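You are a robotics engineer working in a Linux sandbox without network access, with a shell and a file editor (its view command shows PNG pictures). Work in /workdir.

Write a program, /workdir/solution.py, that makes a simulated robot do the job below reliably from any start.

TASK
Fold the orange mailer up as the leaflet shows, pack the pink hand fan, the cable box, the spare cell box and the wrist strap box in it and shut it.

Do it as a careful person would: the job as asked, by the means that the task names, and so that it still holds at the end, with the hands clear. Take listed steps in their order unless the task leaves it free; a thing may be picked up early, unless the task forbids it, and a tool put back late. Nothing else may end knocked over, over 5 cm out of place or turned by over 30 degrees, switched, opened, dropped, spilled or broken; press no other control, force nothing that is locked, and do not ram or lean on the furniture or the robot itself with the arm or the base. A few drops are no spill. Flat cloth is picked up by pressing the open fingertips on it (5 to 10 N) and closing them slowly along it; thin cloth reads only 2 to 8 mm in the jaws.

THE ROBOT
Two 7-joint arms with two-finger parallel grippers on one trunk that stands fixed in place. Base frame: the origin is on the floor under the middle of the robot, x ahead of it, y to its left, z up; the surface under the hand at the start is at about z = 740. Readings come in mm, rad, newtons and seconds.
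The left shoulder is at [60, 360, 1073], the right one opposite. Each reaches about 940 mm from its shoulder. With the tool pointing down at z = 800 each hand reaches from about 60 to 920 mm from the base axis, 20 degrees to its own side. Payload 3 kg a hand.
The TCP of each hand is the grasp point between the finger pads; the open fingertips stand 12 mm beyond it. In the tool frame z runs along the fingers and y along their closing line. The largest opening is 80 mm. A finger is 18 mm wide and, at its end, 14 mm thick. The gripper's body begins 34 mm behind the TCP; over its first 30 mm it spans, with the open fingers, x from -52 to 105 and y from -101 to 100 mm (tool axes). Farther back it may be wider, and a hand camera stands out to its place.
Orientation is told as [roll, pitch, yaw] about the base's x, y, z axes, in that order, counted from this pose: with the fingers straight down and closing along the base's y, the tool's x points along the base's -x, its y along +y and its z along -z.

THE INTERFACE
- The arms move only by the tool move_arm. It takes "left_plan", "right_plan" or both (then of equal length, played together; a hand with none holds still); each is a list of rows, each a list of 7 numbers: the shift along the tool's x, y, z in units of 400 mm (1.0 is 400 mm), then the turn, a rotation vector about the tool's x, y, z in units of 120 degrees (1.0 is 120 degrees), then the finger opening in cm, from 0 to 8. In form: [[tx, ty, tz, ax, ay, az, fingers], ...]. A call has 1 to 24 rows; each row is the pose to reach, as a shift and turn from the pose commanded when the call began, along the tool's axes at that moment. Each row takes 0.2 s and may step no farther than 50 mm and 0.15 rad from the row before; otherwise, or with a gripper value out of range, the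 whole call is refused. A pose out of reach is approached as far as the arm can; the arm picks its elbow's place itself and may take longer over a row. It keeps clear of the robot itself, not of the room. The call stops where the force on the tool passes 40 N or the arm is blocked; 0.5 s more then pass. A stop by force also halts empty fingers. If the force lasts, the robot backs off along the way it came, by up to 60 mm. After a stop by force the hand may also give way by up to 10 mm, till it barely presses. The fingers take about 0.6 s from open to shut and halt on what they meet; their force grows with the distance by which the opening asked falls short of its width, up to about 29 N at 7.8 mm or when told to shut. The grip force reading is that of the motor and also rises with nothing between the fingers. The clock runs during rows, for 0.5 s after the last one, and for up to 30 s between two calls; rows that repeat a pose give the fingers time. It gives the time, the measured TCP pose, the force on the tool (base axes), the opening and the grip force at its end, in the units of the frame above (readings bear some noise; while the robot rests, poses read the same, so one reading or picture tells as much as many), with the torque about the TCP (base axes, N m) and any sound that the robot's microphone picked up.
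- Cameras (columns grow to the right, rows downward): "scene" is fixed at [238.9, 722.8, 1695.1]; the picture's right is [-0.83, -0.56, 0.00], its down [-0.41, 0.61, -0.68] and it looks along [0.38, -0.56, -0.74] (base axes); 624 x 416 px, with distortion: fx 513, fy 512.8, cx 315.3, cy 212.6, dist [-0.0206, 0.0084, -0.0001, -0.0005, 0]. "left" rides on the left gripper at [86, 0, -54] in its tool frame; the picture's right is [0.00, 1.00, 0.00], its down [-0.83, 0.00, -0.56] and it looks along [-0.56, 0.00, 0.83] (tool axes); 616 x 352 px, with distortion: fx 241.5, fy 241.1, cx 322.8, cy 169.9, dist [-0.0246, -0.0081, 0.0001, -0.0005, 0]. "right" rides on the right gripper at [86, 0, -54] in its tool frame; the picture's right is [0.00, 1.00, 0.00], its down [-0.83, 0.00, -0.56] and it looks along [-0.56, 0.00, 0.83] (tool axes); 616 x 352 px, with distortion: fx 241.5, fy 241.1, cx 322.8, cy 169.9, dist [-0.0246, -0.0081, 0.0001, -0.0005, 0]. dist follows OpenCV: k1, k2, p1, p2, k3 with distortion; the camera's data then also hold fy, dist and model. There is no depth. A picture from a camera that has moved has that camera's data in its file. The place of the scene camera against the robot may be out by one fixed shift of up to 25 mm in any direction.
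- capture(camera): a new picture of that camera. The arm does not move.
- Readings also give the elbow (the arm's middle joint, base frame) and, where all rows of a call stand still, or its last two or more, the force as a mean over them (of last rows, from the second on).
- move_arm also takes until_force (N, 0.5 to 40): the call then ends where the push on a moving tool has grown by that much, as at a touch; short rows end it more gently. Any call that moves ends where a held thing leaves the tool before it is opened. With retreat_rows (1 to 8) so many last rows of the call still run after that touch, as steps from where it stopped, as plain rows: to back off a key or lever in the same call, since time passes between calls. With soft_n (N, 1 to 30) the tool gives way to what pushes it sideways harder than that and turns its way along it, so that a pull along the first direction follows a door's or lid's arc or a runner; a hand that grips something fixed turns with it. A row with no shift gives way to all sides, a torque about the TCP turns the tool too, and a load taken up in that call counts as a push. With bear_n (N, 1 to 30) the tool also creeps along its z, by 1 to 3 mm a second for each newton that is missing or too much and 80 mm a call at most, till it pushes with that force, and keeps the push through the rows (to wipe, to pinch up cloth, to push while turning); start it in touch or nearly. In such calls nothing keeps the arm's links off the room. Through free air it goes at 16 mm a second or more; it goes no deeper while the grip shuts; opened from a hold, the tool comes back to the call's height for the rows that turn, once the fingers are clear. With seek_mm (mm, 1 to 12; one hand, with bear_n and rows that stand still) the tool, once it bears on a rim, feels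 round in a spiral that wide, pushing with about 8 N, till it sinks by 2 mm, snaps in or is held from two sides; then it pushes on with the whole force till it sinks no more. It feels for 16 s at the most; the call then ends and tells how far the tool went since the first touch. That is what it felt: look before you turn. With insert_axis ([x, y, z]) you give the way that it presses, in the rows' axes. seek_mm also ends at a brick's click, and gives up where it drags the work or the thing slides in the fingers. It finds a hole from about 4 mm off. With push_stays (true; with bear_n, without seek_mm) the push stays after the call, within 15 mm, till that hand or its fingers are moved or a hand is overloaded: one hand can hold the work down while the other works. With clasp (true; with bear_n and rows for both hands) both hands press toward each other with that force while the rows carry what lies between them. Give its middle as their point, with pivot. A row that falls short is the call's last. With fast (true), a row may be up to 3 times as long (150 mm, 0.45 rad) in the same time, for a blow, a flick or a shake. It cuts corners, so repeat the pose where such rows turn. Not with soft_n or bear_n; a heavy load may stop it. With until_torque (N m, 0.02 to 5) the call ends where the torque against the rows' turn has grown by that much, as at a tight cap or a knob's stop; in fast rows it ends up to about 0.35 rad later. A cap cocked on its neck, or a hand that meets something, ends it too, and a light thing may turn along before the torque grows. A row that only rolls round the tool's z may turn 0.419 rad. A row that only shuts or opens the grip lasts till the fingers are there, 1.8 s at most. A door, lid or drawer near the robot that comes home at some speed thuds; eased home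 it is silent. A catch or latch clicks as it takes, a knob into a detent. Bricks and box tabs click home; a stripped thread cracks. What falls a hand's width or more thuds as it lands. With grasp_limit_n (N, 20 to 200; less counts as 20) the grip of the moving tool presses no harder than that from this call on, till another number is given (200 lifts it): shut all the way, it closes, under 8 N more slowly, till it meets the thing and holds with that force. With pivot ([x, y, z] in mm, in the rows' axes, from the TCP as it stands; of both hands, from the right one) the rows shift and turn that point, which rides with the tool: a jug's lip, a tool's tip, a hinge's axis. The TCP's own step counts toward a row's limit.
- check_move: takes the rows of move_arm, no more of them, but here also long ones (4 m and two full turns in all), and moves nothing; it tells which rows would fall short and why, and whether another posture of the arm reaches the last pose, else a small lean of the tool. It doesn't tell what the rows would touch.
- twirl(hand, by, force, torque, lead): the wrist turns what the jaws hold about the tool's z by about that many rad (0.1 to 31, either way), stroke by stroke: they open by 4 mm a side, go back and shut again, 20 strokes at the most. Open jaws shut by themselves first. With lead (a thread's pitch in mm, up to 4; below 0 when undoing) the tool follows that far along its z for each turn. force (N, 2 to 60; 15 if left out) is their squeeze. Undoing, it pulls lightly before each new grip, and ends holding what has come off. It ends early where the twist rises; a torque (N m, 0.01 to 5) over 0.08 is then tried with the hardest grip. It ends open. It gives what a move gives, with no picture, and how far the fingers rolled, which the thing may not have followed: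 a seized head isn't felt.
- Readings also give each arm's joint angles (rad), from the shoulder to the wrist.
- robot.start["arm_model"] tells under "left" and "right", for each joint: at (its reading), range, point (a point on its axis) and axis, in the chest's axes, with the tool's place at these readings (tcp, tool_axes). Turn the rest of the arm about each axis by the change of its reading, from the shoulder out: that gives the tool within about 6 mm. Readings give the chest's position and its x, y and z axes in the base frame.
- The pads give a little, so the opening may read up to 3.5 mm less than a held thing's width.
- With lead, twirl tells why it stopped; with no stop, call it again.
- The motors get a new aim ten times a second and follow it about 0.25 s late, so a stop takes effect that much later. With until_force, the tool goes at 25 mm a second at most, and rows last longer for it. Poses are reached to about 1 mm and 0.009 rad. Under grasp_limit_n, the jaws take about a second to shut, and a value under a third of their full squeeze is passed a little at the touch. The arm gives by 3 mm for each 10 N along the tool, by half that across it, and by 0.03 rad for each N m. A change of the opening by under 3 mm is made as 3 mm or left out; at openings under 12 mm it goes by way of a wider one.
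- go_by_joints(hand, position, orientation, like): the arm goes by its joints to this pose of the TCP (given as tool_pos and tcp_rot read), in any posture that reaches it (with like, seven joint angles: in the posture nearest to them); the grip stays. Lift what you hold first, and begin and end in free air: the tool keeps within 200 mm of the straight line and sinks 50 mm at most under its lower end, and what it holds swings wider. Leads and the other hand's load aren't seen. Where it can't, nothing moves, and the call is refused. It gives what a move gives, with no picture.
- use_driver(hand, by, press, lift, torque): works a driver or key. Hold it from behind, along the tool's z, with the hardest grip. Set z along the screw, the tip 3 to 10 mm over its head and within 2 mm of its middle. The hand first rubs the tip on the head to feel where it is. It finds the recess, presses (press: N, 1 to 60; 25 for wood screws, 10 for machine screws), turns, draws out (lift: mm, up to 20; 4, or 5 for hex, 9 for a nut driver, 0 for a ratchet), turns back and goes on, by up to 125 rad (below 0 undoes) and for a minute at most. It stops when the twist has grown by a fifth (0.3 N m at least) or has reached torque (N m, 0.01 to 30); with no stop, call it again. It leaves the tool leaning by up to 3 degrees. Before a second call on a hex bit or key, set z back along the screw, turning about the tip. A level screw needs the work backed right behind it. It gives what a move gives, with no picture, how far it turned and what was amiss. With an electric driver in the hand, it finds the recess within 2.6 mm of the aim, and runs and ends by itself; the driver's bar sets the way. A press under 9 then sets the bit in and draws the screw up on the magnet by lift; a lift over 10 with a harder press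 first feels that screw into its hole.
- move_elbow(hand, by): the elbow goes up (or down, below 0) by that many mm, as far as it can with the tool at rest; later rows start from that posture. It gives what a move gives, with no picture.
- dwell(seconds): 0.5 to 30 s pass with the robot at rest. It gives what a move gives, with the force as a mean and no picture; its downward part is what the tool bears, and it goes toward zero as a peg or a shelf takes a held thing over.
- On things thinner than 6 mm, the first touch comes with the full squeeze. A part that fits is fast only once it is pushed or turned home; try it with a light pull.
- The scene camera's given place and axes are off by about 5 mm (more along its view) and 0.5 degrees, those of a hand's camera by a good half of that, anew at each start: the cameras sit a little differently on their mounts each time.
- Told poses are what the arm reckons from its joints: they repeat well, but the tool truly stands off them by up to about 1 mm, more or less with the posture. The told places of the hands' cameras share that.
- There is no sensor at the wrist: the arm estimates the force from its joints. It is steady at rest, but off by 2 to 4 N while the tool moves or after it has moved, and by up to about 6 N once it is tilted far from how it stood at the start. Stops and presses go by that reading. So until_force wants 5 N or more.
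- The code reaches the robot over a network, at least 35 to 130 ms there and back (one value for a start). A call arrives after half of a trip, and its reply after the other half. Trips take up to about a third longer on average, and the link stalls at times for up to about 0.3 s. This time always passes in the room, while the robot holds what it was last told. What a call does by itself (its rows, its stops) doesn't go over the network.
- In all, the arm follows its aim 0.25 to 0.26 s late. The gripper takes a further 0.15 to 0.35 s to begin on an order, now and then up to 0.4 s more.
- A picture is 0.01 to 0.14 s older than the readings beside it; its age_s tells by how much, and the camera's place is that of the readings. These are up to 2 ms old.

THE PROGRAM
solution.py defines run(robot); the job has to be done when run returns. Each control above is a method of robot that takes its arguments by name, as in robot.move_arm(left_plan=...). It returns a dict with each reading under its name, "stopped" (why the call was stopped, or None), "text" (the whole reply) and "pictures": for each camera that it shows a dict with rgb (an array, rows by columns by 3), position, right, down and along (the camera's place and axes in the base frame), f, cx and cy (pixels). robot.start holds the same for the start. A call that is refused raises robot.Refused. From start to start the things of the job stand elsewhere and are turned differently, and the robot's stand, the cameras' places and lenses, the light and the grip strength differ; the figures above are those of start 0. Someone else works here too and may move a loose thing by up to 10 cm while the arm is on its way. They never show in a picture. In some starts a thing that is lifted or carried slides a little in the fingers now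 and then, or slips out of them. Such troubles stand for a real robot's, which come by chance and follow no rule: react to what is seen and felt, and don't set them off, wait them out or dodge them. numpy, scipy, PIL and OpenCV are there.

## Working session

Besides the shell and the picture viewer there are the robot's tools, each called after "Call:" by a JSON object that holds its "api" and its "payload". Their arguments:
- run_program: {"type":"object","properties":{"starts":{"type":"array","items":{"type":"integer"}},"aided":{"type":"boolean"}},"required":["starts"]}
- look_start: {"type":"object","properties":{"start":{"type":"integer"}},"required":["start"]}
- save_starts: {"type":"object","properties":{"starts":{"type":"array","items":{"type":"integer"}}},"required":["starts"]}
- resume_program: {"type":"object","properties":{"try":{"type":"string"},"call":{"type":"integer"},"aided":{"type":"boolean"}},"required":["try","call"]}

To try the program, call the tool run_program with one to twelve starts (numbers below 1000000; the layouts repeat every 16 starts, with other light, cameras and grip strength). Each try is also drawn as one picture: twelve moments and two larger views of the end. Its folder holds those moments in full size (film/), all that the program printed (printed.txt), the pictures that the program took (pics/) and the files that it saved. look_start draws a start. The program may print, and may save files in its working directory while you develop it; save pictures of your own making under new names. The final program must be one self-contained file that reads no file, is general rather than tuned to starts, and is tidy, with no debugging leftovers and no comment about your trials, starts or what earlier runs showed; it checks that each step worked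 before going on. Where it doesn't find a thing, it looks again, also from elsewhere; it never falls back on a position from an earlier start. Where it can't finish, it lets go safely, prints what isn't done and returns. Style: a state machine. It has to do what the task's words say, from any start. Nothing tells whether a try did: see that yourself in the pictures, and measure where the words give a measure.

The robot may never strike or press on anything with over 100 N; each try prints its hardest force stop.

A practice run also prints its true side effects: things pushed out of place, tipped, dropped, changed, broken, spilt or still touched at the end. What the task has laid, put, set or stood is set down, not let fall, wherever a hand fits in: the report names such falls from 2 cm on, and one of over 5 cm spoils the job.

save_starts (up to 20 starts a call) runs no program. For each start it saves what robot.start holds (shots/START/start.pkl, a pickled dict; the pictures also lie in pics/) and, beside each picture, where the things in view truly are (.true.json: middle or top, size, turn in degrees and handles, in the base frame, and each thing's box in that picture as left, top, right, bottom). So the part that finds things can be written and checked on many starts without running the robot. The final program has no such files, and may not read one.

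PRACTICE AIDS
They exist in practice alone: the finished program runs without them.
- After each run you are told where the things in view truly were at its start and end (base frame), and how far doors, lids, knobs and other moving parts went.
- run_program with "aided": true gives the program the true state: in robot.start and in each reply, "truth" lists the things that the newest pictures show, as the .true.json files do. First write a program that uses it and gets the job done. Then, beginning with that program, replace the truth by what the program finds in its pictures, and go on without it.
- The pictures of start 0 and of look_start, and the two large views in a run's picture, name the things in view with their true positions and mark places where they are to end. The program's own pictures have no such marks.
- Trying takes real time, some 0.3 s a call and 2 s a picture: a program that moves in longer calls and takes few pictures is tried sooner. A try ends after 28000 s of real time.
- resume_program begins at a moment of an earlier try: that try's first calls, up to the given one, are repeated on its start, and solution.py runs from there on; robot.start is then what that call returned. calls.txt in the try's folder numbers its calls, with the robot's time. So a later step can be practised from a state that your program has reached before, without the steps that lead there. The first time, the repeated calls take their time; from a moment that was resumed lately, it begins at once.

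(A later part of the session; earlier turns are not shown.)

```bash
cd /workdir; cat dev/steps.py dev/exp_survey.py
```

```text
from dbg import *
from fold import *
def ready(F,X=300,z=150,g=0): return F.pose((X,40,z),DOWN,(0,-1,0),g)
def front(spy,arms,F):
    hold=F.pose((-15,42,3+9*sind(32)),(0,-sind(32),-cosd(32)),(0,-1,0),80)
    K=Rake(F,(5,-69),(0,1),75); h='right'
    arms.together({'left':hold.moved(UP*40),'right':K.pose(-85,40,skew=3)})
    arms.press('left',hold,12)
    off=walk_under(arms,h,K,13,8)
    def at(a): return K.at(a,np.interp(a,[10,40,80,140],[8,18,30,40]),np.interp(a,[10,40],[5,13]),np.interp(a,[10,30],[6,3])).moved(off)
    arms.go(h,[at(a) for a in sweep(10,40,4)]+[at(a) for a in sweep(40,148,8)])
    arms.wait(12)
    arms.go(h,[at(a) for a in sweep(148,70,10)])
    spy.tag='handle';F=spy.frame()
    def grip(F,g): return F.pose((25,-69,36),DOWN,(1,0,0),g)
    arms.together({'left':[hold.moved(UP*100),ready(F.on(-1))],'right':[at(70).moved(UP*60),grip(F,50).moved(UP*70)]})
    arms.go(h,grip(F,50),step=20); arms.jaws(h,0)
    G=Frame(400,0,-105)
    arms.go(h,grip(G,0),step=12,swing=0.06)
    spy.capture(camera='scene');F=spy.frame()
    pin=F.pose((-200,0,3),DOWN,(-1,0,0),80)
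    arms.go('left',pin.moved(UP*50)); arms.press('left',pin,6)
    arms.release(h)
    arms.together({h:arms.aim[h].at_height(120),'left':pin.moved(UP*100)})
def tuck(spy,arms,F,G):
    h='right'
    hold=F.pose((-20,192,3+9*sind(22)),(0,sind(22),-cosd(22)),(0,-1,0),80)
    K=Rake(F,(20,278.7),(0,-1),66,camera=-1)
    arms.together({h:[F.pose((120,300,120),DOWN,(1,0,0),50),K.pose(-76,40)],'left':[arms.aim['left'],hold.moved(UP*80)]})
    arms.press('left',hold,12)
    spy.tag='tuck'
    off=walk_under(arms,h,K,13,8)
    def at(a): return K.at(a,np.interp(a,[11,40,80,120],[8,14,25,32]),np.interp(a,[11,40],[5,12]),np.interp(a,[11,30],[6,3])).moved(off)
    arms.go(h,[at(a) for a in sweep(11,40,4)]+[at(a) for a in sweep(40,122,8)])
    arms.wait(3)
    arms.go(h,[at(a) for a in sweep(122,55,8)])
    spy.capture(camera='scene')
    F=spy.frame()
    def grip(F,chi,psi,g,X=-15):
        e=vec(0,cosd(psi),sind(psi))
        return F.pose(vec(X,69+209.4*cosd(chi),1.5+209.4*sind(chi))+27*e,-e,(1,0,0),g)
    arms.together({h:[at(55).moved(UP*60),grip(F,0,80,50).moved(UP*70)],'left':[hold.moved(UP*100),F.pose((-300,0,150),DOWN,(-1,0,0),80)]})
    arms.go(h,grip(F,0,80,50),step=20); arms.jaws(h,0)
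    arms.go(h,[grip(F,0,95,0),grip(G,0,95,0)],step=12,swing=0.06)
    spy.capture(camera='scene');F=spy.frame()
    hold=F.pose((-181,0,3+9*sind(21)),(sind(21),0,-cosd(21)),(-1,0,0),60)
    arms.go('left',hold.moved(UP*50)); arms.press('left',hold,11)
    spy.tag='back'
    def sw(c): return grip(G,c,np.interp(c,[0,60,128],[95,120,86]),0)
    arms.go(h,[sw(a) for a in sweep(0,128,5)])
    spy.capture(camera='scene')
    arms.wait(3)
    arms.go(h,[grip(G,c,np.interp(c,[68,100,128],[70,98,86]),0) for c in sweep(128,68,5)])
    arms.release(h,50)
    a=arms.aim[h]
    def push(r,th,gap,lean): return F.pose((45,69+r*cosd(th)+1.5*sind(th),1.5+r*sind(th)-1.5*cosd(th)),(0,-sind(lean),-cosd(lean)),(1,0,0),gap,across=14+gap/2)
    arms.go(h,[F.pose((0,69+295*cosd(63),295*sind(63)),DOWN,(1,0,0),50),push(305,57.5,0,0),push(270,55,0,0)])
    spy.capture(camera='scene')
    arms.go(h,[push(np.interp(t,[60,110],[258,250]),t,np.interp(t,[70,120],[0,80]),np.interp(t,[60,125],[0,16])) for t in sweep(55,125,6)])
    arms.go(h,[push(r,125,80,16) for r in sweep(250,66,20)])
    arms.go(h,[push(66,t,80,np.interp(t,[125,150],[16,8])) for t in sweep(125,151,3)])
    spy.capture(camera='scene')
    arms.wait(12)
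    arms.go(h,[push(66,t,80,np.interp(t,[125,150],[16,8])) for t in sweep(151,125,5)]+[push(r,125,80,16) for r in sweep(66,250,25)]+[push(250,t,80,np.interp(t,[90,125],[0,16])) for t in sweep(125,78,6)])
    a=arms.aim[h]
    arms.together({'right':[a.moved(UP*60),ready(F,250,330),ready(F)],'left':[arms.aim['left'].moved(UP*40+F.direction((-30,0,0))),ready(F.on(-1))]})
def clamp(F,X,g=0): return F.pose((X,-69,76.5-46*cosd(6)+21*sind(6)),(sind(6),0,-cosd(6)),(-1,0,0),g)
def ear_pose(F,s,e,back=0):
    w=np.clip(e,0 if s>0 else 35,90); lean=np.interp(e,[0,20,45],[27,22,10])*(s>0); gap=np.interp(e,[40,90],[80 if s>0 else 36,20])
    u=lambda a: vec(cosd(a),-s*sind(a),0)
    n=lambda a: vec(sind(a),s*cosd(a),0)
    corner=np.interp(e,[0,35,90,125],[47 if s>0 else 54,47,46,53])
    Q=turn((0,1,0),np.interp(e,[80,120],[0,10]))
    P=vec(110,s*71,42)+corner*u(e)+(1.5+back)*n(e)+9*u(w)-gap/2*Q@n(w)
    return F.pose(P,Q@(-u(w)*sind(lean)-UP*cosd(lean)),s*u(w),gap)
def ears(spy,arms,F):
    w,h=F.worker,F.helper
    for s in (1,-1):
        spy.tag='ear'
        a=ear_pose(F,s,0,20 if s>0 else 16)
        arms.go(w,[a.moved(F.direction((40,0,60))),a.moved(F.direction((40,0,0))),a] if s>0 else [a.moved(UP*45),a],step=30)
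        arms.go(w,[ear_pose(F,s,e) for e in sweep(-5,138,8)])
        arms.wait(5)
        arms.go(w,[ear_pose(F,s,e) for e in sweep(138,70,10)])
        arms.go(w,arms.aim[w].moved(UP*45))
        spy.capture(camera=w)
    arms.go(w,[F.pose((230,-60,110),DOWN,(0,-1,0),0),ready(F)])
def take_clamp(arms,F):
    h=F.helper; hold=clamp(F,-80)
    arms.go(h,[hold.moved(UP*70).opened(40),hold.moved(UP*12).opened(40)],step=25); arms.jaws(h,14)
    arms.go(h,[hold.moved(UP*5).opened(14),hold.moved(UP*1).opened(14)],step=3); arms.jaws(h,0)
    arms.go(h,hold.moved(9*(0.37*np.r_[unit(SHOULDER[h]-hold.p[:2]),0]-UP)),step=2)
def side(spy,arms,F):
    w,h=F.worker,F.helper; S='R' if F.side>0 else 'L'
    K=Rake(F,(113.2,0),(-1,0),155,camera=-1)
    arms.go(w,K.pose(-165,40))
    spy.tag='side'
    off=walk_under(arms,w,K,6,10)
    def at(a): return K.at(a,np.interp(a,[4,15,30],[10,24,30]),np.interp(a,[4,20],[5,16]),4).moved(off)
    arms.go(w,[at(a) for a in sweep(4,24,2.5)]+[at(a) for a in sweep(24,58,5)]); arms.wait(2)
    def hand(X,z,gap,roll=0,pitch=5,Y=0):
        "inner lower corner of the outer finger at X,z"
        Q=turn((1,0,0),pitch)@turn((0,1,0),roll)
        return F.pose(vec(X,Y,z)-Q@vec(gap/2,0,0),Q@DOWN,Q@vec(0,-1,0),gap)
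    def edge(c): return 113.2+151*cosd(c),1.5+151*sind(c)
    arms.go(w,[at(a) for a in sweep(58,15,8)]+[K.pose(-175,40)])
    spy.capture(camera='scene')
    arms.go(w,[K.pose(-175,100),hand(285,100,80,14,0),hand(285,35,80,14,0)])
    def push(c): return hand(edge(c)[0]-np.interp(c,[20,80],[5,2]),edge(c)[1]-22,np.interp(c,[30,70],[80,45]),np.interp(c,[20,80],[14,10]),np.interp(c,[20,80],[0,5]))
    for c0,c1 in ((20,50),(50,75),(75,95)): arms.go(w,[push(c) for c in sweep(c0,c1,5)])
    def face(d,l):
        g=90+d; return 113.2-6.6*sind(d/2)+l*cosd(g)+1.5*sind(g),76.7+6.6*cosd(d/2)+l*sind(g)-1.5*cosd(g)
    for d0,d1 in ((15,50),(50,70),(70,88)): arms.go(w,[hand(*face(d,44),34,10) for d in sweep(d0,d1,8)])
    X,z=face(88,44)
    arms.go(w,hand(X,z,0,10))
    def pinch(X,z,B,roll): return hand(B,z-(B-X)*np.tan(np.radians(roll)),(B-X)/cosd(roll),roll)
    arms.go(w,[pinch(X+3,z+16,X+3,10)]+[pinch(np.interp(B,[X+3,134],[X+3,57]),z+16,B,10) for B in sweep(X+3,134,12)])
    spy.capture(camera='scene')
    def roll(d):
        X,z=face(d,min(np.interp(d,[80,130],[52,62]),41/max(sind(d-90),0.1)))
        return pinch(X,z,np.interp(d,[78,95,110],[134,130,115.5]),np.interp(d,[100,135],[10,0]))
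    for d0,d1 in ((76,136),(136,156)): arms.go(w,[roll(d) for d in sweep(d0,d1,4 if d1<140 else 2.5)])
    def rock(z,gap): arms.go(w,[hand(114.5,z+0.38*(p-5),8.8,0,p).opened(gap) for p in (10,0,5)],swing=0.045)
    arms.go(w,hand(115,38,18),step=3)
    for k in range(4):
        rock(39,8.8)
        if arms.gap(w)<10.5: break
    c=arms.clicks
    arms.go(w,hand(114.5,26.5,8.8),step=1.5)
    for k in range(6):
        rock(26.5,8.8)
        if arms.clicks>c: break
    arms.jaws(w,14); arms.go(w,hand(114.5,25,8.8).opened(14),step=1); arms.wait(0.5)
    spy.capture(camera=w)
    arms.go(w,hand(114.7,40,7.5).opened(36),step=5)
    arms.release(w,36)
    arms.go(w,[arms.aim[w].moved(UP*70),ready(F)]); drop_clamp(arms,F)
def drop_clamp(arms,F):
    h=F.helper
    arms.go(h,arms.aim[h].opened(30)); arms.go(h,clamp(F,-80).moved(UP*4).opened(30)); arms.release(h)
    arms.go(h,[arms.aim[h].moved(UP*70),F.pose((-230,-80,110),DOWN,(-1,-1,0),0),ready(F.on(-F.side))])
def look(spy): spy.capture(camera='scene'); return spy.frame()
def item(spy,name):
    t=spy.T[name]; return Frame(*t['centre'][:2],t['yaw'])
def pack_fan(spy,arms,F,G):
    h='left'; spy.tag='fan'
    g=G.pose((-15,4,31),DOWN,(-1,0,0),60)
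    arms.go(h,g.at_height(130)); arms.go(h,g,step=15); arms.jaws(h,0); arms.carrying=True
    def at(Y,z,pitch=8,gap=0):
        Q=turn((1,0,0),12)@turn((0,1,0),pitch)
        return F.pose((-15,Y,z),Q@DOWN,Q@vec(-1,0,0),gap)
    arms.go(h,[g.opened(0).at_height(150),at(-60,140).moved(F.direction((-250,0,0))),at(-40,135),at(-23,130)],step=25)
    for z in (90,65,55,48): arms.go(h,at(-22,z),step=5)
    arms.carrying=False
    arms.jaws(h,26); arms.wait(0.5)
    arms.go(h,[at(-22,70,8,26)],step=5)
    arms.go(h,[at(-30,100,8,26),at(-60,130,8,26),ready(F.on(-1)).moved(F.direction((0,-40,0))),ready(F.on(-1))])
    h='right'
    F=look(spy)
    P=lambda Y,z: F.pose((-15,Y,z),DOWN,(0,-1,0),50)
    arms.go(h,[P(-52,120)]); spy.capture(camera=h); print('fan',F.local(spy.T['pink hand fan']['centre']),spy.T['pink hand fan']['yaw'],spy.T['pink hand fan']['tilt'])
    arms.go(h,[P(-52,36)],step=10); arms.go(h,P(12,36),step=6); arms.go(h,[P(0,36),P(-10,130)],step=20)
    spy.capture(camera=h); print('fan',F.local(spy.T['pink hand fan']['centre']),spy.T['pink hand fan']['yaw'],spy.T['pink hand fan']['tilt'])
def pack_box(spy,arms,F,G,X,Y,roll,g,w):
    h='right'; spy.tag='box'
    c=-1 if abs(wrap(G.yaw-20))<=90 else 1
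    p=G.pose((0,0,g),DOWN,(c,0,0),70)
    arms.go(h,[ready(F).moved(F.direction((30,-40,-40))),F.pose((330,F.local(p.p)[1],115),DOWN,(0,-1,0),70),p.at_height(120)]); arms.go(h,p,step=15); arms.jaws(h,w-3); arms.carrying=True
    def at(z,gap=w-3): return F.pose((X,Y,z),(-sind(roll),0,-cosd(roll)),(0,-1,0),gap)
    z=4+g*cosd(roll)+w/2*abs(sind(roll))
    arms.go(h,[p.opened(w-3).at_height(130),F.pose((330,F.local(p.p)[1],115),DOWN,(0,-1,0),w-3),F.pose((330,-40,115),DOWN,(0,-1,0),w-3),at(110)],step=25)
    arms.go(h,at(z+25),step=12); arms.go(h,at(z),step=4); arms.carrying=False
    arms.jaws(h,w+7); arms.go(h,at(z,w+7).moved(-25*at(0).R[:,2]),step=6); arms.go(h,at(120,w+7),step=20)
    spy.capture(camera=h)
def pack(spy,arms):
    F=look(spy)
    pack_fan(spy,arms,F,item(spy,'pink hand fan'))
    for n,a in (('spare cell box',(-66,-21,21.5,8,24)),('cable box',(-13,-24,11,8,36)),('wrist strap box',(47,-29,-16,7,34))):
        pack_box(spy,arms,spy.frame(),item(spy,n),*a)
    F=spy.frame()
    arms.go('right',F.pose((0,-10,140),DOWN,(0,-1,0),80)); spy.capture(camera='right')
    for n in ('pink hand fan','spare cell box','cable box','wrist strap box'): print(n,F.local(spy.T[n]['centre']).round(),spy.T[n]['yaw'],spy.T[n]['tilt'])
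    arms.go('right',ready(F))

def wing(spy,arms,F):
    w,h=F.worker,F.helper; spy.tag='wing'
    hold=F.pose((-2,-81,76.5-46),DOWN,(0,-1,0),80)
    def at(a,back=0):
        X,Y=102.3+48*cosd(a)+1.5*sind(a),69-48*sind(a)+1.5*cosd(a)+back+np.interp(a,[80,100],[14,0])
        gap=max(0,73-Y)
        return F.pose((X,Y+gap/2,157),(-sind(78),0,-cosd(78)),(0,0,-1),gap)
    out=F.direction((1,0,0))
    arms.together({h:[ready(F.on(-F.side)).moved(F.direction((0,-70,-50))),hold.moved(UP*75+F.direction((0,-6,0))),hold.moved(UP*15+F.direction((0,-3,0)))],w:[F.pose((280,0,170),DOWN,(1,0,0),0),at(0,18).moved(out*50),at(0,18)]})
    arms.press(h,hold,10)
    for a0,a1 in ((-5,45),(45,90),(90,146)): arms.go(w,[at(a) for a in sweep(a0,a1,7)])
    spy.capture(camera='scene'); arms.wait(10)
    arms.go(w,[at(a) for a in sweep(146,100,10)]+[at(100).moved(out*100)])
    arms.together({w:[F.pose((280,0,170),DOWN,(1,0,0),0),ready(F)],h:[hold.moved(UP*75+F.direction((0,-6,0))),ready(F.on(-F.side)).moved(F.direction((0,-70,-50)))]})
def shut(spy,arms,F):
    w,h=F.worker,F.helper; spy.tag='shut'; X=-25
    hold=F.pose((-111+9*cosd(78),-5,78.2+9*sind(78)),(sind(78),0,-cosd(78)),(0,0,1),80)
    def ray(a): return vec(0,-cosd(a),sind(a))
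    def ridge(al): return vec(X,69,76.5)+134.7*ray(al)
    def fork(phi,gap,r=27): return F.pose(ridge(90)+r*ray(90-phi),-ray(90-phi),(1,0,0),gap)
    arms.together({h:[F.pose((-280,0,170),DOWN,(1,0,0),80),hold.moved(UP*40+F.direction((-70,0,0))),hold.moved(UP*15+F.direction((-20,0,0)))],w:[F.pose((280,60,310),DOWN,(1,0,0),80),fork(0,80,95)]})
    arms.go(h,hold.moved(UP*12),step=10)
    arms.press(h,hold,10)
    arms.go(w,fork(0,80),step=15); arms.jaws(w,5)
    for a0,a1 in ((0,50),(50,100)): arms.go(w,[fork(a,5) for a in sweep(a0,a1,5)])
    spy.capture(camera=h); arms.wait(8)
    arms.go(w,[fork(a,5) for a in sweep(100,58,7)]); arms.jaws(w,30)
    def push(al):
        lean=np.interp(al,[30,80],[30,8])
        return F.pose(ridge(al)-np.interp(al,[30,80],[21,12])*ray(al)+1.5*ray(al+90),-ray(90+lean),(1,0,0),0,across=14)
    arms.go(w,[fork(58,30,90),fork(20,30,90),push(100).moved(UP*40),push(100)])
    spy.capture(camera=h); spy.tag='push'
    for a0,a1 in ((100,60),(60,30)): arms.go(w,[push(a) for a in sweep(a0,a1,4)])
    spy.capture(camera=h)
    def vee(al,phi,gap=None):
        A=ridge(al)-35*ray(al)+1.5*ray(al+90); B=ridge(al)+44*ray(al-phi)+1.5*ray(al-phi+90)
        gap=np.linalg.norm(B-A) if gap is None else gap
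        return F.pose(A,np.cross((1,0,0),B-A),(1,0,0),gap,across=-gap/2)
    arms.jaws(w,78)
    arms.go(w,[vee(30,0,78),vee(35,40)],step=12); spy.tag='vee'
    for a0,a1 in ((40,80),(80,112)): arms.go(w,[vee(35,a) for a in sweep(a0,a1,5)]); spy.capture(camera=h)
    arms.go(w,[vee(a,112) for a in sweep(35,25,1.5)]); spy.capture(camera=h); spy.capture(camera=w)
    arms.go(w,[vee(24,a) for a in sweep(112,50,8)]); spy.capture(camera=h); spy.capture(camera=w)
    for a0,a1 in ((24,12),(12,1)): arms.go(w,[vee(a,min(50,2*a),70) for a in sweep(a0,a1,1.5)]); spy.capture(camera=h)
    arms.go(w,arms.aim[w].moved(-9*UP),step=1.5); arms.wait(12)
    arms.go(w,arms.aim[w].moved(30*UP),step=5)
    arms.together({w:[arms.aim[w].moved(60*UP),ready(F)],h:[hold.moved(UP*40+F.direction((-50,0,0))),F.pose((-280,0,170),DOWN,(1,0,0),80)]})
    arms.wait(10); spy.capture(camera='scene'); arms.wait(20)
import sys
sys.path.insert(0,'/workdir/dev')
from steps import *
import json
def flap_poses(F,name):
    crease,inward,length,inset,top={'front':(-69,1,75,115,148),'tuck':(278.7,-1,66,87,122)}[name]
    hold=F.pose((-15,crease+inward*inset,3+9*sind(21)),(0,-inward*sind(21),-cosd(21)),(0,inward,0),80)
    K=Rake(F,(5 if name=='front' else 20,crease),(0,inward),length)
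    def at(a): return K.at(a,np.interp(a,[10,40,80,140],[8,15,27,38]),np.interp(a,[10,40],[5,13]),np.interp(a,[10,30],[6,3]))
    return hold,K,at,top
def shoot(spy,cams,tag):
    for c in cams:
        r=spy.capture(camera=c); p=dict(r['pictures'][c]); p['tag']=tag; p['cam']=c; p['T']=dict(spy.T); p['reading']={k:v for k,v in r.items() if k not in('pictures','truth','text')}
        pickle.dump(p,open(f'shot{spy.n:03d}.pkl','wb'))
def run(robot):
    spy=Spy(robot); arms=DArms(spy)
    B=Frame(500,0,-90)
    J=lambda: print([np.round(arms.reading[h+'_joint angles'][:3],1).tolist() for h in HANDS],file=spy.f)
    try:
        for k,(p,f,c) in enumerate((((230,-100,330),DOWN,(0,-1,0)),((300,20,260),(-sind(15),0,-cosd(15)),(1,0,0)),((250,60,330),DOWN,(0,1,0)))):
            arms.together({B.on(s).worker:B.on(s).pose(p,f,c,80) for s in (1,-1)}); shoot(spy,HANDS,f'survey{k}')
        arms.together({B.on(s).worker:B.on(s).pose((300,50,150),DOWN,(1,0,0),80) for s in (1,-1)}); J()
        F=spy.frame(); th=wrap(F.yaw+90); side=-1 if th>0 else 1
        sp={}
        for name,s in (('front',-side),('tuck',side)):
            G=spy.frame().on(s); hold,K,at,top=flap_poses(G,name); w,h=G.worker,G.helper
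            sp=min([spare_reach(w,at(a)) for a in (10,25,40,80)]+[spare_reach(h,hold.moved(UP*60)),spare_reach(h,hold)])
            if sp<12: continue
            arms.together({h:[hold.at_height(130),hold.moved(UP*40)],w:[K.pose(-K.length-10,130),K.pose(-K.length-10,40,skew=3)]}); J()
            shoot(spy,[w],'hover')
            arms.press(h,hold,12)
            off=walk_under(arms,w,K,13,8)
            arms.go(w,[at(a).moved(off) for a in list(sweep(10,40,4))+list(sweep(40,top,8))])
            arms.wait(12); key='F' if name=='front' else 'tuck'; m=spy.A.get(key)
            arms.go(w,[at(a).moved(off) for a in sweep(top,55,10)]); J()
            arms.together({h:hold.at_height(130),w:at(55).at_height(130)})
            C=Frame(*G.point((0,30,0))[:2],-90)
            arms.together({B.on(s).worker:C.on(s).pose((300,0,260),(-sind(15),0,-cosd(15)),(1,0,0),80) for s in (1,-1)}); shoot(spy,HANDS,name); J()
            print(name,w,'spare',round(sp),'max',m,'rest',spy.A.get(key),off.round(1))
    except StepFailed as e: print(e)
```

```bash
cd /workdir; cat dev/dbg.py dev/shots.py dev/l dev/kin.py dev/util.py dev/mont.py dev/shape.py dev/lay.py dev/t2.py dev/t3.py; cat solution.py
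```

```text
import numpy as np
from motion import *
import shape
SH={'left ':'L','right ':'R','outer wall':'out','inner wall':'in','wall top':'top','front ear':'fe','back ear':'be','front wall':'F','back wall':'B','lid wing':'w','tuck flap':'tuck','orange mailer ':''}
def short(n):
    for a,b in SH.items(): n=n.replace(a,b)
    return n
LIM=[[-2.86,2.86],[-1.73,1.73],[-2.86,2.86],[0.105,3.037],[-2.86,2.86],[-0.576,3.124],[-3.648,2.077]]
STD=('clock','left_','right_','chest','left joints allow','right joints allow')
class Spy:
    """wraps robot: logs each call to log.txt, keeps truth"""
    def __init__(s,robot):
        s.r=robot; s.start=robot.start; s.T={}; s.A={}; s.n=0; s.f=open('log.txt','w'); s.tag=''; s.M=None; s.lastM=''; s.warn=''; s.quiet=False; s.last=robot.start; s.note(robot.start,'start',HANDS)
    def note(s,r,name,hands):
        ch=[]
        for t in r.get('truth') or []:
            s.T[t['name']]=t
            if 'now' in t:
                k=short(t['name'])
                if abs(t['now']-s.A.get(k,0))>0.9: ch.append(f"{k}={t['now']:.0f}"); s.A[k]=t['now']
        o=f"{s.n} {s.tag} "; s.tag=''
        m=s.T.get('orange mailer')
        if m: s.M=Frame(*m['centre'][:2],m['yaw'])
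        if name=='capture':
            if ch: print(o+'cap '+' '.join(ch),file=s.f,flush=True)
            return
        M=s.M or Frame(0,0,0)
        for h in hands:
            o+=f"{h[0]}{np.round(M.local(r[h+'_tool_pos']),1).tolist()}F{np.round(r[h+'_contact_force']@M.axes).astype(int).tolist()}g{r[h+'_grip_width']:.0f} "
        if m:
            ms=f"M{[int(v) for v in m['centre']]}{m['yaw']:.0f}t{m['tilt']} ".replace('742]','741]')
            if ms!=s.lastM: o+=ms; s.lastM=ms
        o+=' '.join(sorted(ch))+s.warn; s.warn=''
        for h in hands:
            for i,q in enumerate(r[h+'_joint angles']):
                lo,hi=LIM[i]
                if min(q-lo,hi-q)<0.12 or (i==1 and q<0): o+=f' {h[0]}J{i+1}={q:.2f}'
        o+=' '.join(' !'+l[:150] for l in r['text'].split('\n') if l and not l.startswith(STD))
        print(o.replace(', ',','),file=s.f,flush=True)
    def __getattr__(s,name):
        def call(**kw):
            if name=='move_arm': s.clear(kw)
            r=getattr(s.r,name)(**kw); s.n+=1
            if 'left_tool_pos' in r: s.last=r
            if name!='check_move': s.note(r,name,[h for h in HANDS if h+'_plan' in kw or kw.get('hand')==h] or HANDS)
            return r
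        return call
    def frame(s):
        m=s.T['orange mailer']; return Frame(*m['centre'][:2],m['yaw'])
    def clear(s,kw):
        n=len(kw.get('left_plan') or kw.get('right_plan')); best=(1e9,''); low=(1e9,''); sp=1e9
        for i in sorted(set(list(range(0,n,2))+[n-1])):
            P={}
            for h in HANDS:
                R=Rotation.from_euler('xyz',s.last[h+'_tcp_rot']).as_matrix()@TOOL_DOWN; p=np.array(s.last[h+'_tool_pos']); g=s.last[h+'_grip_width']
                if h+'_plan' in kw:
                    w=np.array(kw[h+'_plan'][i]); p=p+R@w[:3]*400; R=R@Rotation.from_rotvec(w[3:6]*np.radians(120)).as_matrix(); g=w[6]*10
                    low=min(low,shape.lowest(Pose(p,R,g))); sp=min(sp,spare_reach(h,Pose(p,R,g)))
                P[h]=Pose(p,R,g)
            best=min(best,shape.between(P['left'],P['right']))
        if best[0]<15: s.warn+=f' HH{best[0]:.0f}:{best[1]}'
        if low[0]<12: s.warn+=f' LOW{low[0]:.0f}:{low[1]}'
        if sp<25: s.warn+=f' REACH{sp:.0f}'
import pickle,os
class DArms(Arms):
    """keeps the aims per call so that a try can be resumed at any moment"""
    def __init__(s,spy,tr=None,call=0):
        super().__init__(spy); s.base=call; s.hist={}
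        f=f'/workdir/runs/{tr}/aims.pkl'
        if tr and os.path.exists(f):
            s.hist={k:v for k,v in pickle.load(open(f,'rb')).items() if k<=call}
            if s.hist: s.aim={h:Pose(*v) for h,v in s.hist[max(s.hist)].items()}
    def _play(s,rows,options):
        r=super()._play(rows,options)
        s.hist[s.base+s.robot.n]={h:(a.p,a.R,a.gap) for h,a in s.aim.items()}
        pickle.dump(s.hist,open('aims.pkl','wb'))
        return r
import pickle,glob,cv2,numpy as np
def shots(run):
    A=pickle.load(open(f'/workdir/runs/{run}/aims.pkl','rb')); out=[]
    for f in sorted(glob.glob(f'/workdir/runs/{run}/shot*.pkl')):
        p=pickle.load(open(f,'rb')); p['n']=int(f[-7:-4]); p['aim']=A[max(k for k in A if k<=p['n'])]; out.append(p)
    return out
def sheet(ims,cols,sc=1,out='/workdir/v/m.png'):
    ims=[cv2.resize(i,None,fx=sc,fy=sc,interpolation=cv2.INTER_AREA) for i in ims]
    while len(ims)%cols: ims.append(ims[0]*0)
    cv2.imwrite(out,np.vstack([np.hstack(ims[k:k+cols]) for k in range(0,len(ims),cols)])[...,::-1])
from sight import *
NAMES={'hand fan':'pink hand fan'}
TN={'front':'front wall','back':'back wall','lid':'lid','tuck':'tuck flap'}
for s,w in ((1,'right'),(-1,'left')):
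    TN.update({('front ear',s):w+' front ear',('back ear',s):w+' back ear',('wing',s):w+' lid wing',('outer',s):w+' outer wall',('rim',s):w+' wall top',('inner',s):w+' inner wall'})
def true_mailer(T):
    m=T['orange mailer']; M=Mailer({n:0.0 for n in PANELS},colour='orange',x=m['centre'][0],y=m['centre'][1],yaw=m['yaw'])
    for k,n in TN.items():
        if 'orange mailer '+n in T: M[k]=T['orange mailer '+n]['now']
    return M
def fine_mailer(T):
    "pose from all flat panel centres"
    M=true_mailer(T); loc={'front':(0,-106.5),'back':(0,106.5),'lid':(0,211.35)}
    for s in SIDES: loc.update({('outer',s):(s*150.8,0),('rim',s):(s*191.7,0),('inner',s):(s*232.2,0)})
    A=[(0,0)];B=[T['orange mailer']['centre'][:2]]
    for k,v in loc.items():
        if 'orange mailer '+TN[k] in T: A.append(v); B.append(T['orange mailer '+TN[k]]['centre'][:2])
    A=np.array(A)@[1,1j]; B=np.array(B)@[1,1j]; r=((B-B.mean())*np.conj(A-A.mean())).sum(); r/=abs(r); t=B.mean()-r*A.mean()
    return M.but(dict(x=t.real,y=t.imag,yaw=np.degrees(np.angle(r))))
def view(p,mounts):
    h=p['cam']; return View(p,Pose(*p['aim'][h]),mounts[h])
def overlay(v,things):
    im=np.ascontiguousarray((v.rgb*(0.5+0.5*v.seen[...,None])).astype(np.uint8))
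    for t in things:
        if t is None: continue
        for px in map(v.project,t.solids()): cv2.polylines(im,[np.round(px[hull(px)]*8).astype(np.int32)],True,(255,255,0),1,cv2.LINE_AA,3)
    return im
#!/bin/bash
# show the log of the last run
cd /workdir; d=$(ls -d runs/*|tail -1); echo $d; tail -n ${1:-200} $d/log.txt
import numpy as np,pickle
from scipy.spatial.transform import Rotation
from scipy.optimize import least_squares
S=pickle.load(open('/workdir/shots/1/start.pkl','rb'))
def fk(h,q,all=False):
    m=S['arm_model'][h]; R=np.eye(3); t=np.zeros(3); P=[]
    for p,ax,at,a in zip(np.array(m['point']),np.array(m['axis']),m['at'],q):
        P.append(R@p+t)
        Q=Rotation.from_rotvec(ax*(a-at)).as_matrix()
        t=t+R@(p-Q@p); R=R@Q
    c=np.array([0,0,1073.])
    out=R@np.array(m['tcp'])+t+c,R@np.array(m['tool_axes']).T
    return out+(np.array(P)+c,) if all else out
def ik(h,p,R,like,w=(0.01,0.001,1,0.001,0.01,0.001,0.001)):
    m=S['arm_model'][h]; lo,hi=np.array(m['range']).T
    def f(q):
        a,B=fk(h,q); return np.r_[(a-p),200*Rotation.from_matrix(B@R.T).as_rotvec(),(q-like)*np.array(w)]
    r=least_squares(f,np.clip(like,lo+.01,hi-.01),bounds=(lo,hi)); return r.x,np.linalg.norm(r.fun[:6])
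import json,pickle,numpy as np,cv2
def truth(i):
    T={}
    for c in ['scene','left','right']:
        for t in json.load(open(f'/workdir/shots/{i}/pics/000_{c}.true.json'))['things']: T[t['name']]=t
    return T
def start(i): return pickle.load(open(f'/workdir/shots/{i}/start.pkl','rb'))
def project(p,P):
    P=np.asarray(P,float)-np.asarray(p['position'])
    z=P@np.asarray(p['along']); x=P@np.asarray(p['right'])/z; y=P@np.asarray(p['down'])/z
    k1,k2,p1,p2,k3=p['dist']; r2=x*x+y*y
    bad=(z<=1)|(r2>3.2)
    s=1+k1*r2+k2*r2*r2+k3*r2**3
    xd=x*s+2*p1*x*y+p2*(r2+2*x*x); yd=y*s+p1*(r2+2*y*y)+2*p2*x*y
    u=p['f']*xd+p['cx']; v=p['fy']*yd+p['cy']
    return np.stack([np.where(bad,-1e4,u),np.where(bad,-1e4,v)],-1)
def ortho(p,org,ex,ey,xr,yr,res=1.0):
    xs=np.arange(xr[0],xr[1],res); ys=np.arange(yr[1],yr[0],-res)
    X,Y=np.meshgrid(xs,ys)
    P=np.asarray(org)+X[...,None]*np.asarray(ex)+Y[...,None]*np.asarray(ey)
    uv=project(p,P).astype(np.float32)
    return cv2.remap(np.ascontiguousarray(p['rgb'][...,::-1]),uv[...,0],uv[...,1],cv2.INTER_CUBIC)
def loadpic(path):
    p=json.load(open(path.replace('.png','.json'))); p['rgb']=cv2.imread(path)[...,::-1].copy(); 
    for k in ('position','right','down','along','dist'): p[k]=np.array(p[k],float)
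    return p
import sys,cv2,glob,numpy as np
# usage: mont.py cols scale files...
cols=int(sys.argv[1]); sc=float(sys.argv[2]); fs=sys.argv[3:]
ims=[]
for f in fs:
    im=cv2.imread(f); im=cv2.resize(im,None,fx=sc,fy=sc,interpolation=cv2.INTER_CUBIC if sc>1 else cv2.INTER_AREA)
    cv2.putText(im,f.split('/')[-1][:-4],(3,14),0,0.5,(0,255,255),1); ims.append(im)
H=max(i.shape[0] for i in ims); W=max(i.shape[1] for i in ims)
rows=(len(ims)+cols-1)//cols
M=np.zeros((rows*H,cols*W,3),np.uint8)
for k,im in enumerate(ims): M[k//cols*H:k//cols*H+im.shape[0],k%cols*W:k%cols*W+im.shape[1]]=im
cv2.imwrite('/workdir/v/m.png',M)
import numpy as np, itertools
# tool-frame boxes (lo,hi)
def parts(gap):
    g=gap/2
    return {'f+':((-9,g,-10),(9,g+16,12)),'f-':((-9,-g-16,-10),(9,-g,12)),'F+':((-10,g,-34),(10,g+26,-10)),'F-':((-10,-g-26,-34),(10,-g,-10)),
     'body':((-22,-101,-60),(22,101,-34)),'Body':((-31,-101,-105),(31,101,-60)),'block':((-52,-18,-85),(-30,18,-45)),'cam':((75,-16,-77),(105,16,-47)),'stalk':((30,-8,-85),(75,8,-60)),
     'wrist':((-48,-48,-290),(48,48,-105)),'pilot':((-28,-100,-155),(28,100,-125))}
def pts(lo,hi):
    ax=[np.linspace(a,b,max(2,int((b-a)/14)+2)) for a,b in zip(lo,hi)]
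    P=np.array(list(itertools.product(*ax))); on=((P==lo)|(P==hi)).sum(1)
    return P[on>=2]
_c={}
def cloud(gap):
    gap=int(round(gap/5)*5)
    if gap not in _c:
        L=[(n,pts(np.array(a,float),np.array(b,float))) for n,(a,b) in parts(gap).items()]
        _c[gap]=(np.vstack([p for _,p in L]),np.concatenate([[n]*len(p) for n,p in L]))
    return _c[gap]
def sdf(P,lo,hi):
    d=np.maximum(np.asarray(lo)-P,P-np.asarray(hi))
    return np.linalg.norm(np.maximum(d,0),axis=-1)+np.minimum(d.max(-1),0)
def between(a,b):
    best=(1e9,'')
    if np.linalg.norm(a.p-b.p)>450: return best
    for u,v,f in ((a,b,0),(b,a,1)):
        P,N=cloud(u.gap); Q=(P@u.R.T+u.p-v.p)@v.R
        for n,(lo,hi) in parts(v.gap).items():
            d=sdf(Q,lo,hi); i=d.argmin()
            if d[i]<best[0]: best=(d[i],f"{n}/{N[i]}" if f else f"{N[i]}/{n}")
    return best
def lowest(a):
    P,N=cloud(a.gap); z=(P@a.R.T+a.p)[:,2]-740; z[np.char.startswith(N,'f')|np.char.startswith(N,'F')]=1e3
    return z.min(),N[z.argmin()]
from util import *
ims=[]
for i in range(16):
    s=start(i); p=s['pictures']['scene']
    im=ortho(p,(0,0,740),(0,-1,0),(1,0,0),(-750,750),(0,1200),res=4)
    for x in range(0,1201,200): cv2.line(im,(0,(1200-x)//4),(6,(1200-x)//4),(0,255,255),1)
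    cv2.circle(im,(750//4,(1200-500)//4),3,(0,255,0),-1)
    m=truth(i)['orange mailer']
    cv2.putText(im,f"{i} {m['centre'][:2]} {m['yaw']}",(10,15),0,0.45,(0,255,255),1)
    ims.append(im)
cv2.imwrite('/workdir/v/a.png',np.vstack([np.hstack(ims[k*4:k*4+4]) for k in range(4)]))
from shots import *
import time
ims=[]
for s in range(16,24):
    P=shots(f'054_start{s}')[:6]; mounts={h:np.zeros(6) for h in HANDS}; t0=time.time()
    V=[view(p,mounts) for p in P]; T=P[-1]['T']; tm=fine_mailer(T)
    M=fit(V,tm); M=fit(V,M,mounts=list(mounts.values()),searches=(6,4,3,3)); t2=time.time()
    G=[];o=f'{s}'
    for n,g in GOODS.items():
        f=find_good(V,g,lambda p:200<p[0]<950 and abs(p[1])<700); t=T[NAMES.get(n,n)]; G.append(f)
        o+=' NONE' if f is None else f" {f['x']-t['centre'][0]:.1f},{f['y']-t['centre'][1]:.1f},{wrap(f['yaw']-t['yaw'],g.period):.0f} a{agreement(V,f):.2f} {f.get('size',f.get('offset'))}|"
    gr=Ground(V[:2]+V[4:],[M]+G)
    print(o,gr.edge,round(time.time()-t2,1))
    im=np.dstack([gr.taken*120+(gr.other&~gr.bare)*120,gr.bare*160,gr.bare*0]).astype(np.uint8); im[int((gr.edge-150)/5),::3]=255
    ims.append(im[::-1,::-1])
sheet(ims,4,1.2)
from shots import *
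acc=0;cnt=0
xs=np.arange(-290,290,0.5); ys=np.arange(365,-165,-0.5); G=np.stack(np.meshgrid(xs,ys,[3.0]),-1)[:,:,0]
for s in range(16,24):
    P=shots(f'054_start{s}')[:6]; mounts={h:np.zeros(6) for h in HANDS}
    V=[view(p,mounts) for p in P]; T=P[-1]['T']; tm=fine_mailer(T)
    M=fit(V,tm); o=f'{s}'
    for k,h in enumerate(HANDS):
        m=fit(V[k::2],M,mounts=[mounts[h]],searches=(6,4,3,3)); o+=f" {h[0]}{np.round([wrap(m[k]-tm[k]) for k in PLACE],1)} z{mounts[h][2]:.1f}"
        for v in V[k::2]:
            mm=fit([v],m); o+=f" {np.round([mm[k]-m[k] for k in PLACE[:2]],1)}"
            px=v.project(mm.frame().point(G)); w=sample(v.seen,px)*(np.linalg.norm((mm.frame().point(G)-v.position)[...,:2],axis=-1)<330); acc=acc+w*sample(v.strength('orange'),px); cnt=cnt+w
    print(o)
A=acc/np.maximum(cnt,1e-3)
def cross(line,c):
    l=line-0.5; k=np.where(l[:-1]*l[1:]<0)[0]; return np.round(c[k]+(c[1]-c[0])*l[k]/(l[k]-l[k+1]),1)
for Y in (-130,-100,-55,-37,0,37,100,130,160,175,190,205,225,245,255,300,335): print('Y',Y,cross(A[np.abs(ys-Y)<1].mean(0),xs))
for X in (-250,-210,-150,-120,-85,-50,0,50,85,120,150,182,210,250): print('X',X,cross(A[:,np.abs(xs-X)<1].mean(1),ys))
import sys
sys.path.insert(0,'/workdir/dev')
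from exp_survey import *
def run(robot):
    spy=Spy(robot); arms=DArms(spy,'054_start22',20)
    try:
        G=Frame(535,-44,-117,-1); hold,K,at,top=flap_poses(G,'front'); w='left'
        print(G.local(arms.aim[w].p),G.local(at(14).p))
        for a in list(sweep(10,40,4))+list(sweep(40,60,4)):
            arms.together({w:at(a).moved(UP*0.5),'right':arms.aim['right']}); print(np.round(arms.reading['right_torque'],2),file=spy.f)
    except StepFailed as e: print(arms.reading['text'])
```

View /workdir/start0/pics/000_scene.png

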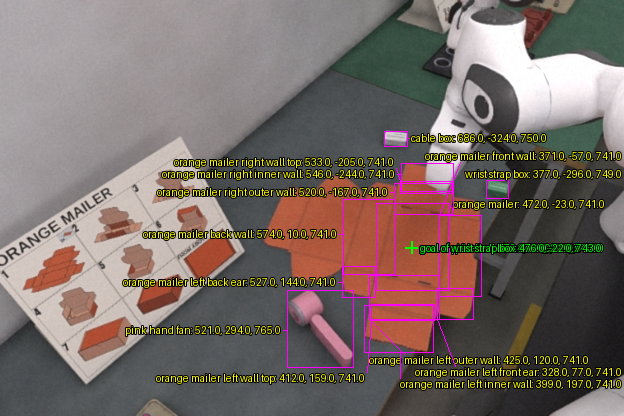

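```bash
cd /workdir; cd dev; python lay.py; cd ..; ls runs/053_start1 runs/053_start1/film; cat runs/053_start1/printed.txt | head; python - <<'E'
import json
T=json.load(open('/workdir/shots/0/pics/000_scene.true.json'))
for t in T['things']: print(t if 'mailer ' not in t['name'] else (t['name'],t.get('now')))
print({k:v for k,v in T.items() if k!='things'})
E
```

```text
runs/053_start1:
aims.pkl
calls.txt
film
film.png
log.txt
pics
printed.txt
solution.py

runs/053_start1/film:
00_601s.png
01_601s.png
02_601s.png
03_601s.png
04_601s.png
05_633s.png
06_633s.png
07_678s.png
08_678s.png
09_694s.png
10_694s.png
11_715s.png
[[0.27, 0.1, -0.16, 2.44, 0.03, 0.6, 0.08], [0.28, 0.1, -0.13, 2.44, 0.03, 0.61, 0.13]]
[[0.28, -0.04, -0.13, 2.56, -0.01, 0.62, 1.74], [0.47, 0.11, -0.32, 2.44, 0.07, 0.6, 0.09]]
{'name': 'orange mailer', 'centre': [472.0, -23.0, 741.0], 'size': [226.0, 138.0, 3.0], 'yaw': -72.0, 'tilt': 0, 'foot_top_z': [740.0, 743.0], 'box': [376, 203, 449, 290]}
{'name': 'pink hand fan', 'centre': [521.0, 294.0, 765.0], 'size': [173.0, 55.0, 56.0], 'yaw': -18.0, 'tilt': 4, 'foot_top_z': [731.0, 798.0], 'box': [287, 290, 353, 367]}
('orange mailer inside', None)
{'name': 'cable box', 'centre': [686.0, -324.0, 750.0], 'size': [60.0, 36.0, 20.0], 'yaw': 23.0, 'tilt': 0, 'foot_top_z': [740.0, 760.0], 'box': [384, 131, 407, 146]}
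{'name': 'spare cell box', 'centre': [523.0, -380.0, 752.0], 'size': [70.0, 24.0, 24.0], 'yaw': 20.0, 'tilt': 0, 'foot_top_z': [740.0, 764.0]}
{'name': 'wrist strap box', 'centre': [377.0, -296.0, 749.0], 'size': [50.0, 34.0, 18.0], 'yaw': 16.0, 'tilt': 0, 'foot_top_z': [740.0, 758.0], 'box': [486, 180, 508, 198]}
('orange mailer left outer wall', 0.0)
('orange mailer left front ear', -0.0)
('orange mailer right inner wall', 0.0)
('orange mailer left wall top', 0.0)
('orange mailer front wall', 0.0)
('orange mailer left inner wall', 0.0)
('orange mailer right wall top', 0.0)
('orange mailer left back ear', 0.0)
('orange mailer back wall', -0.0)
('orange mailer right outer wall', -0.0)
{'time_s': 0.0}
```

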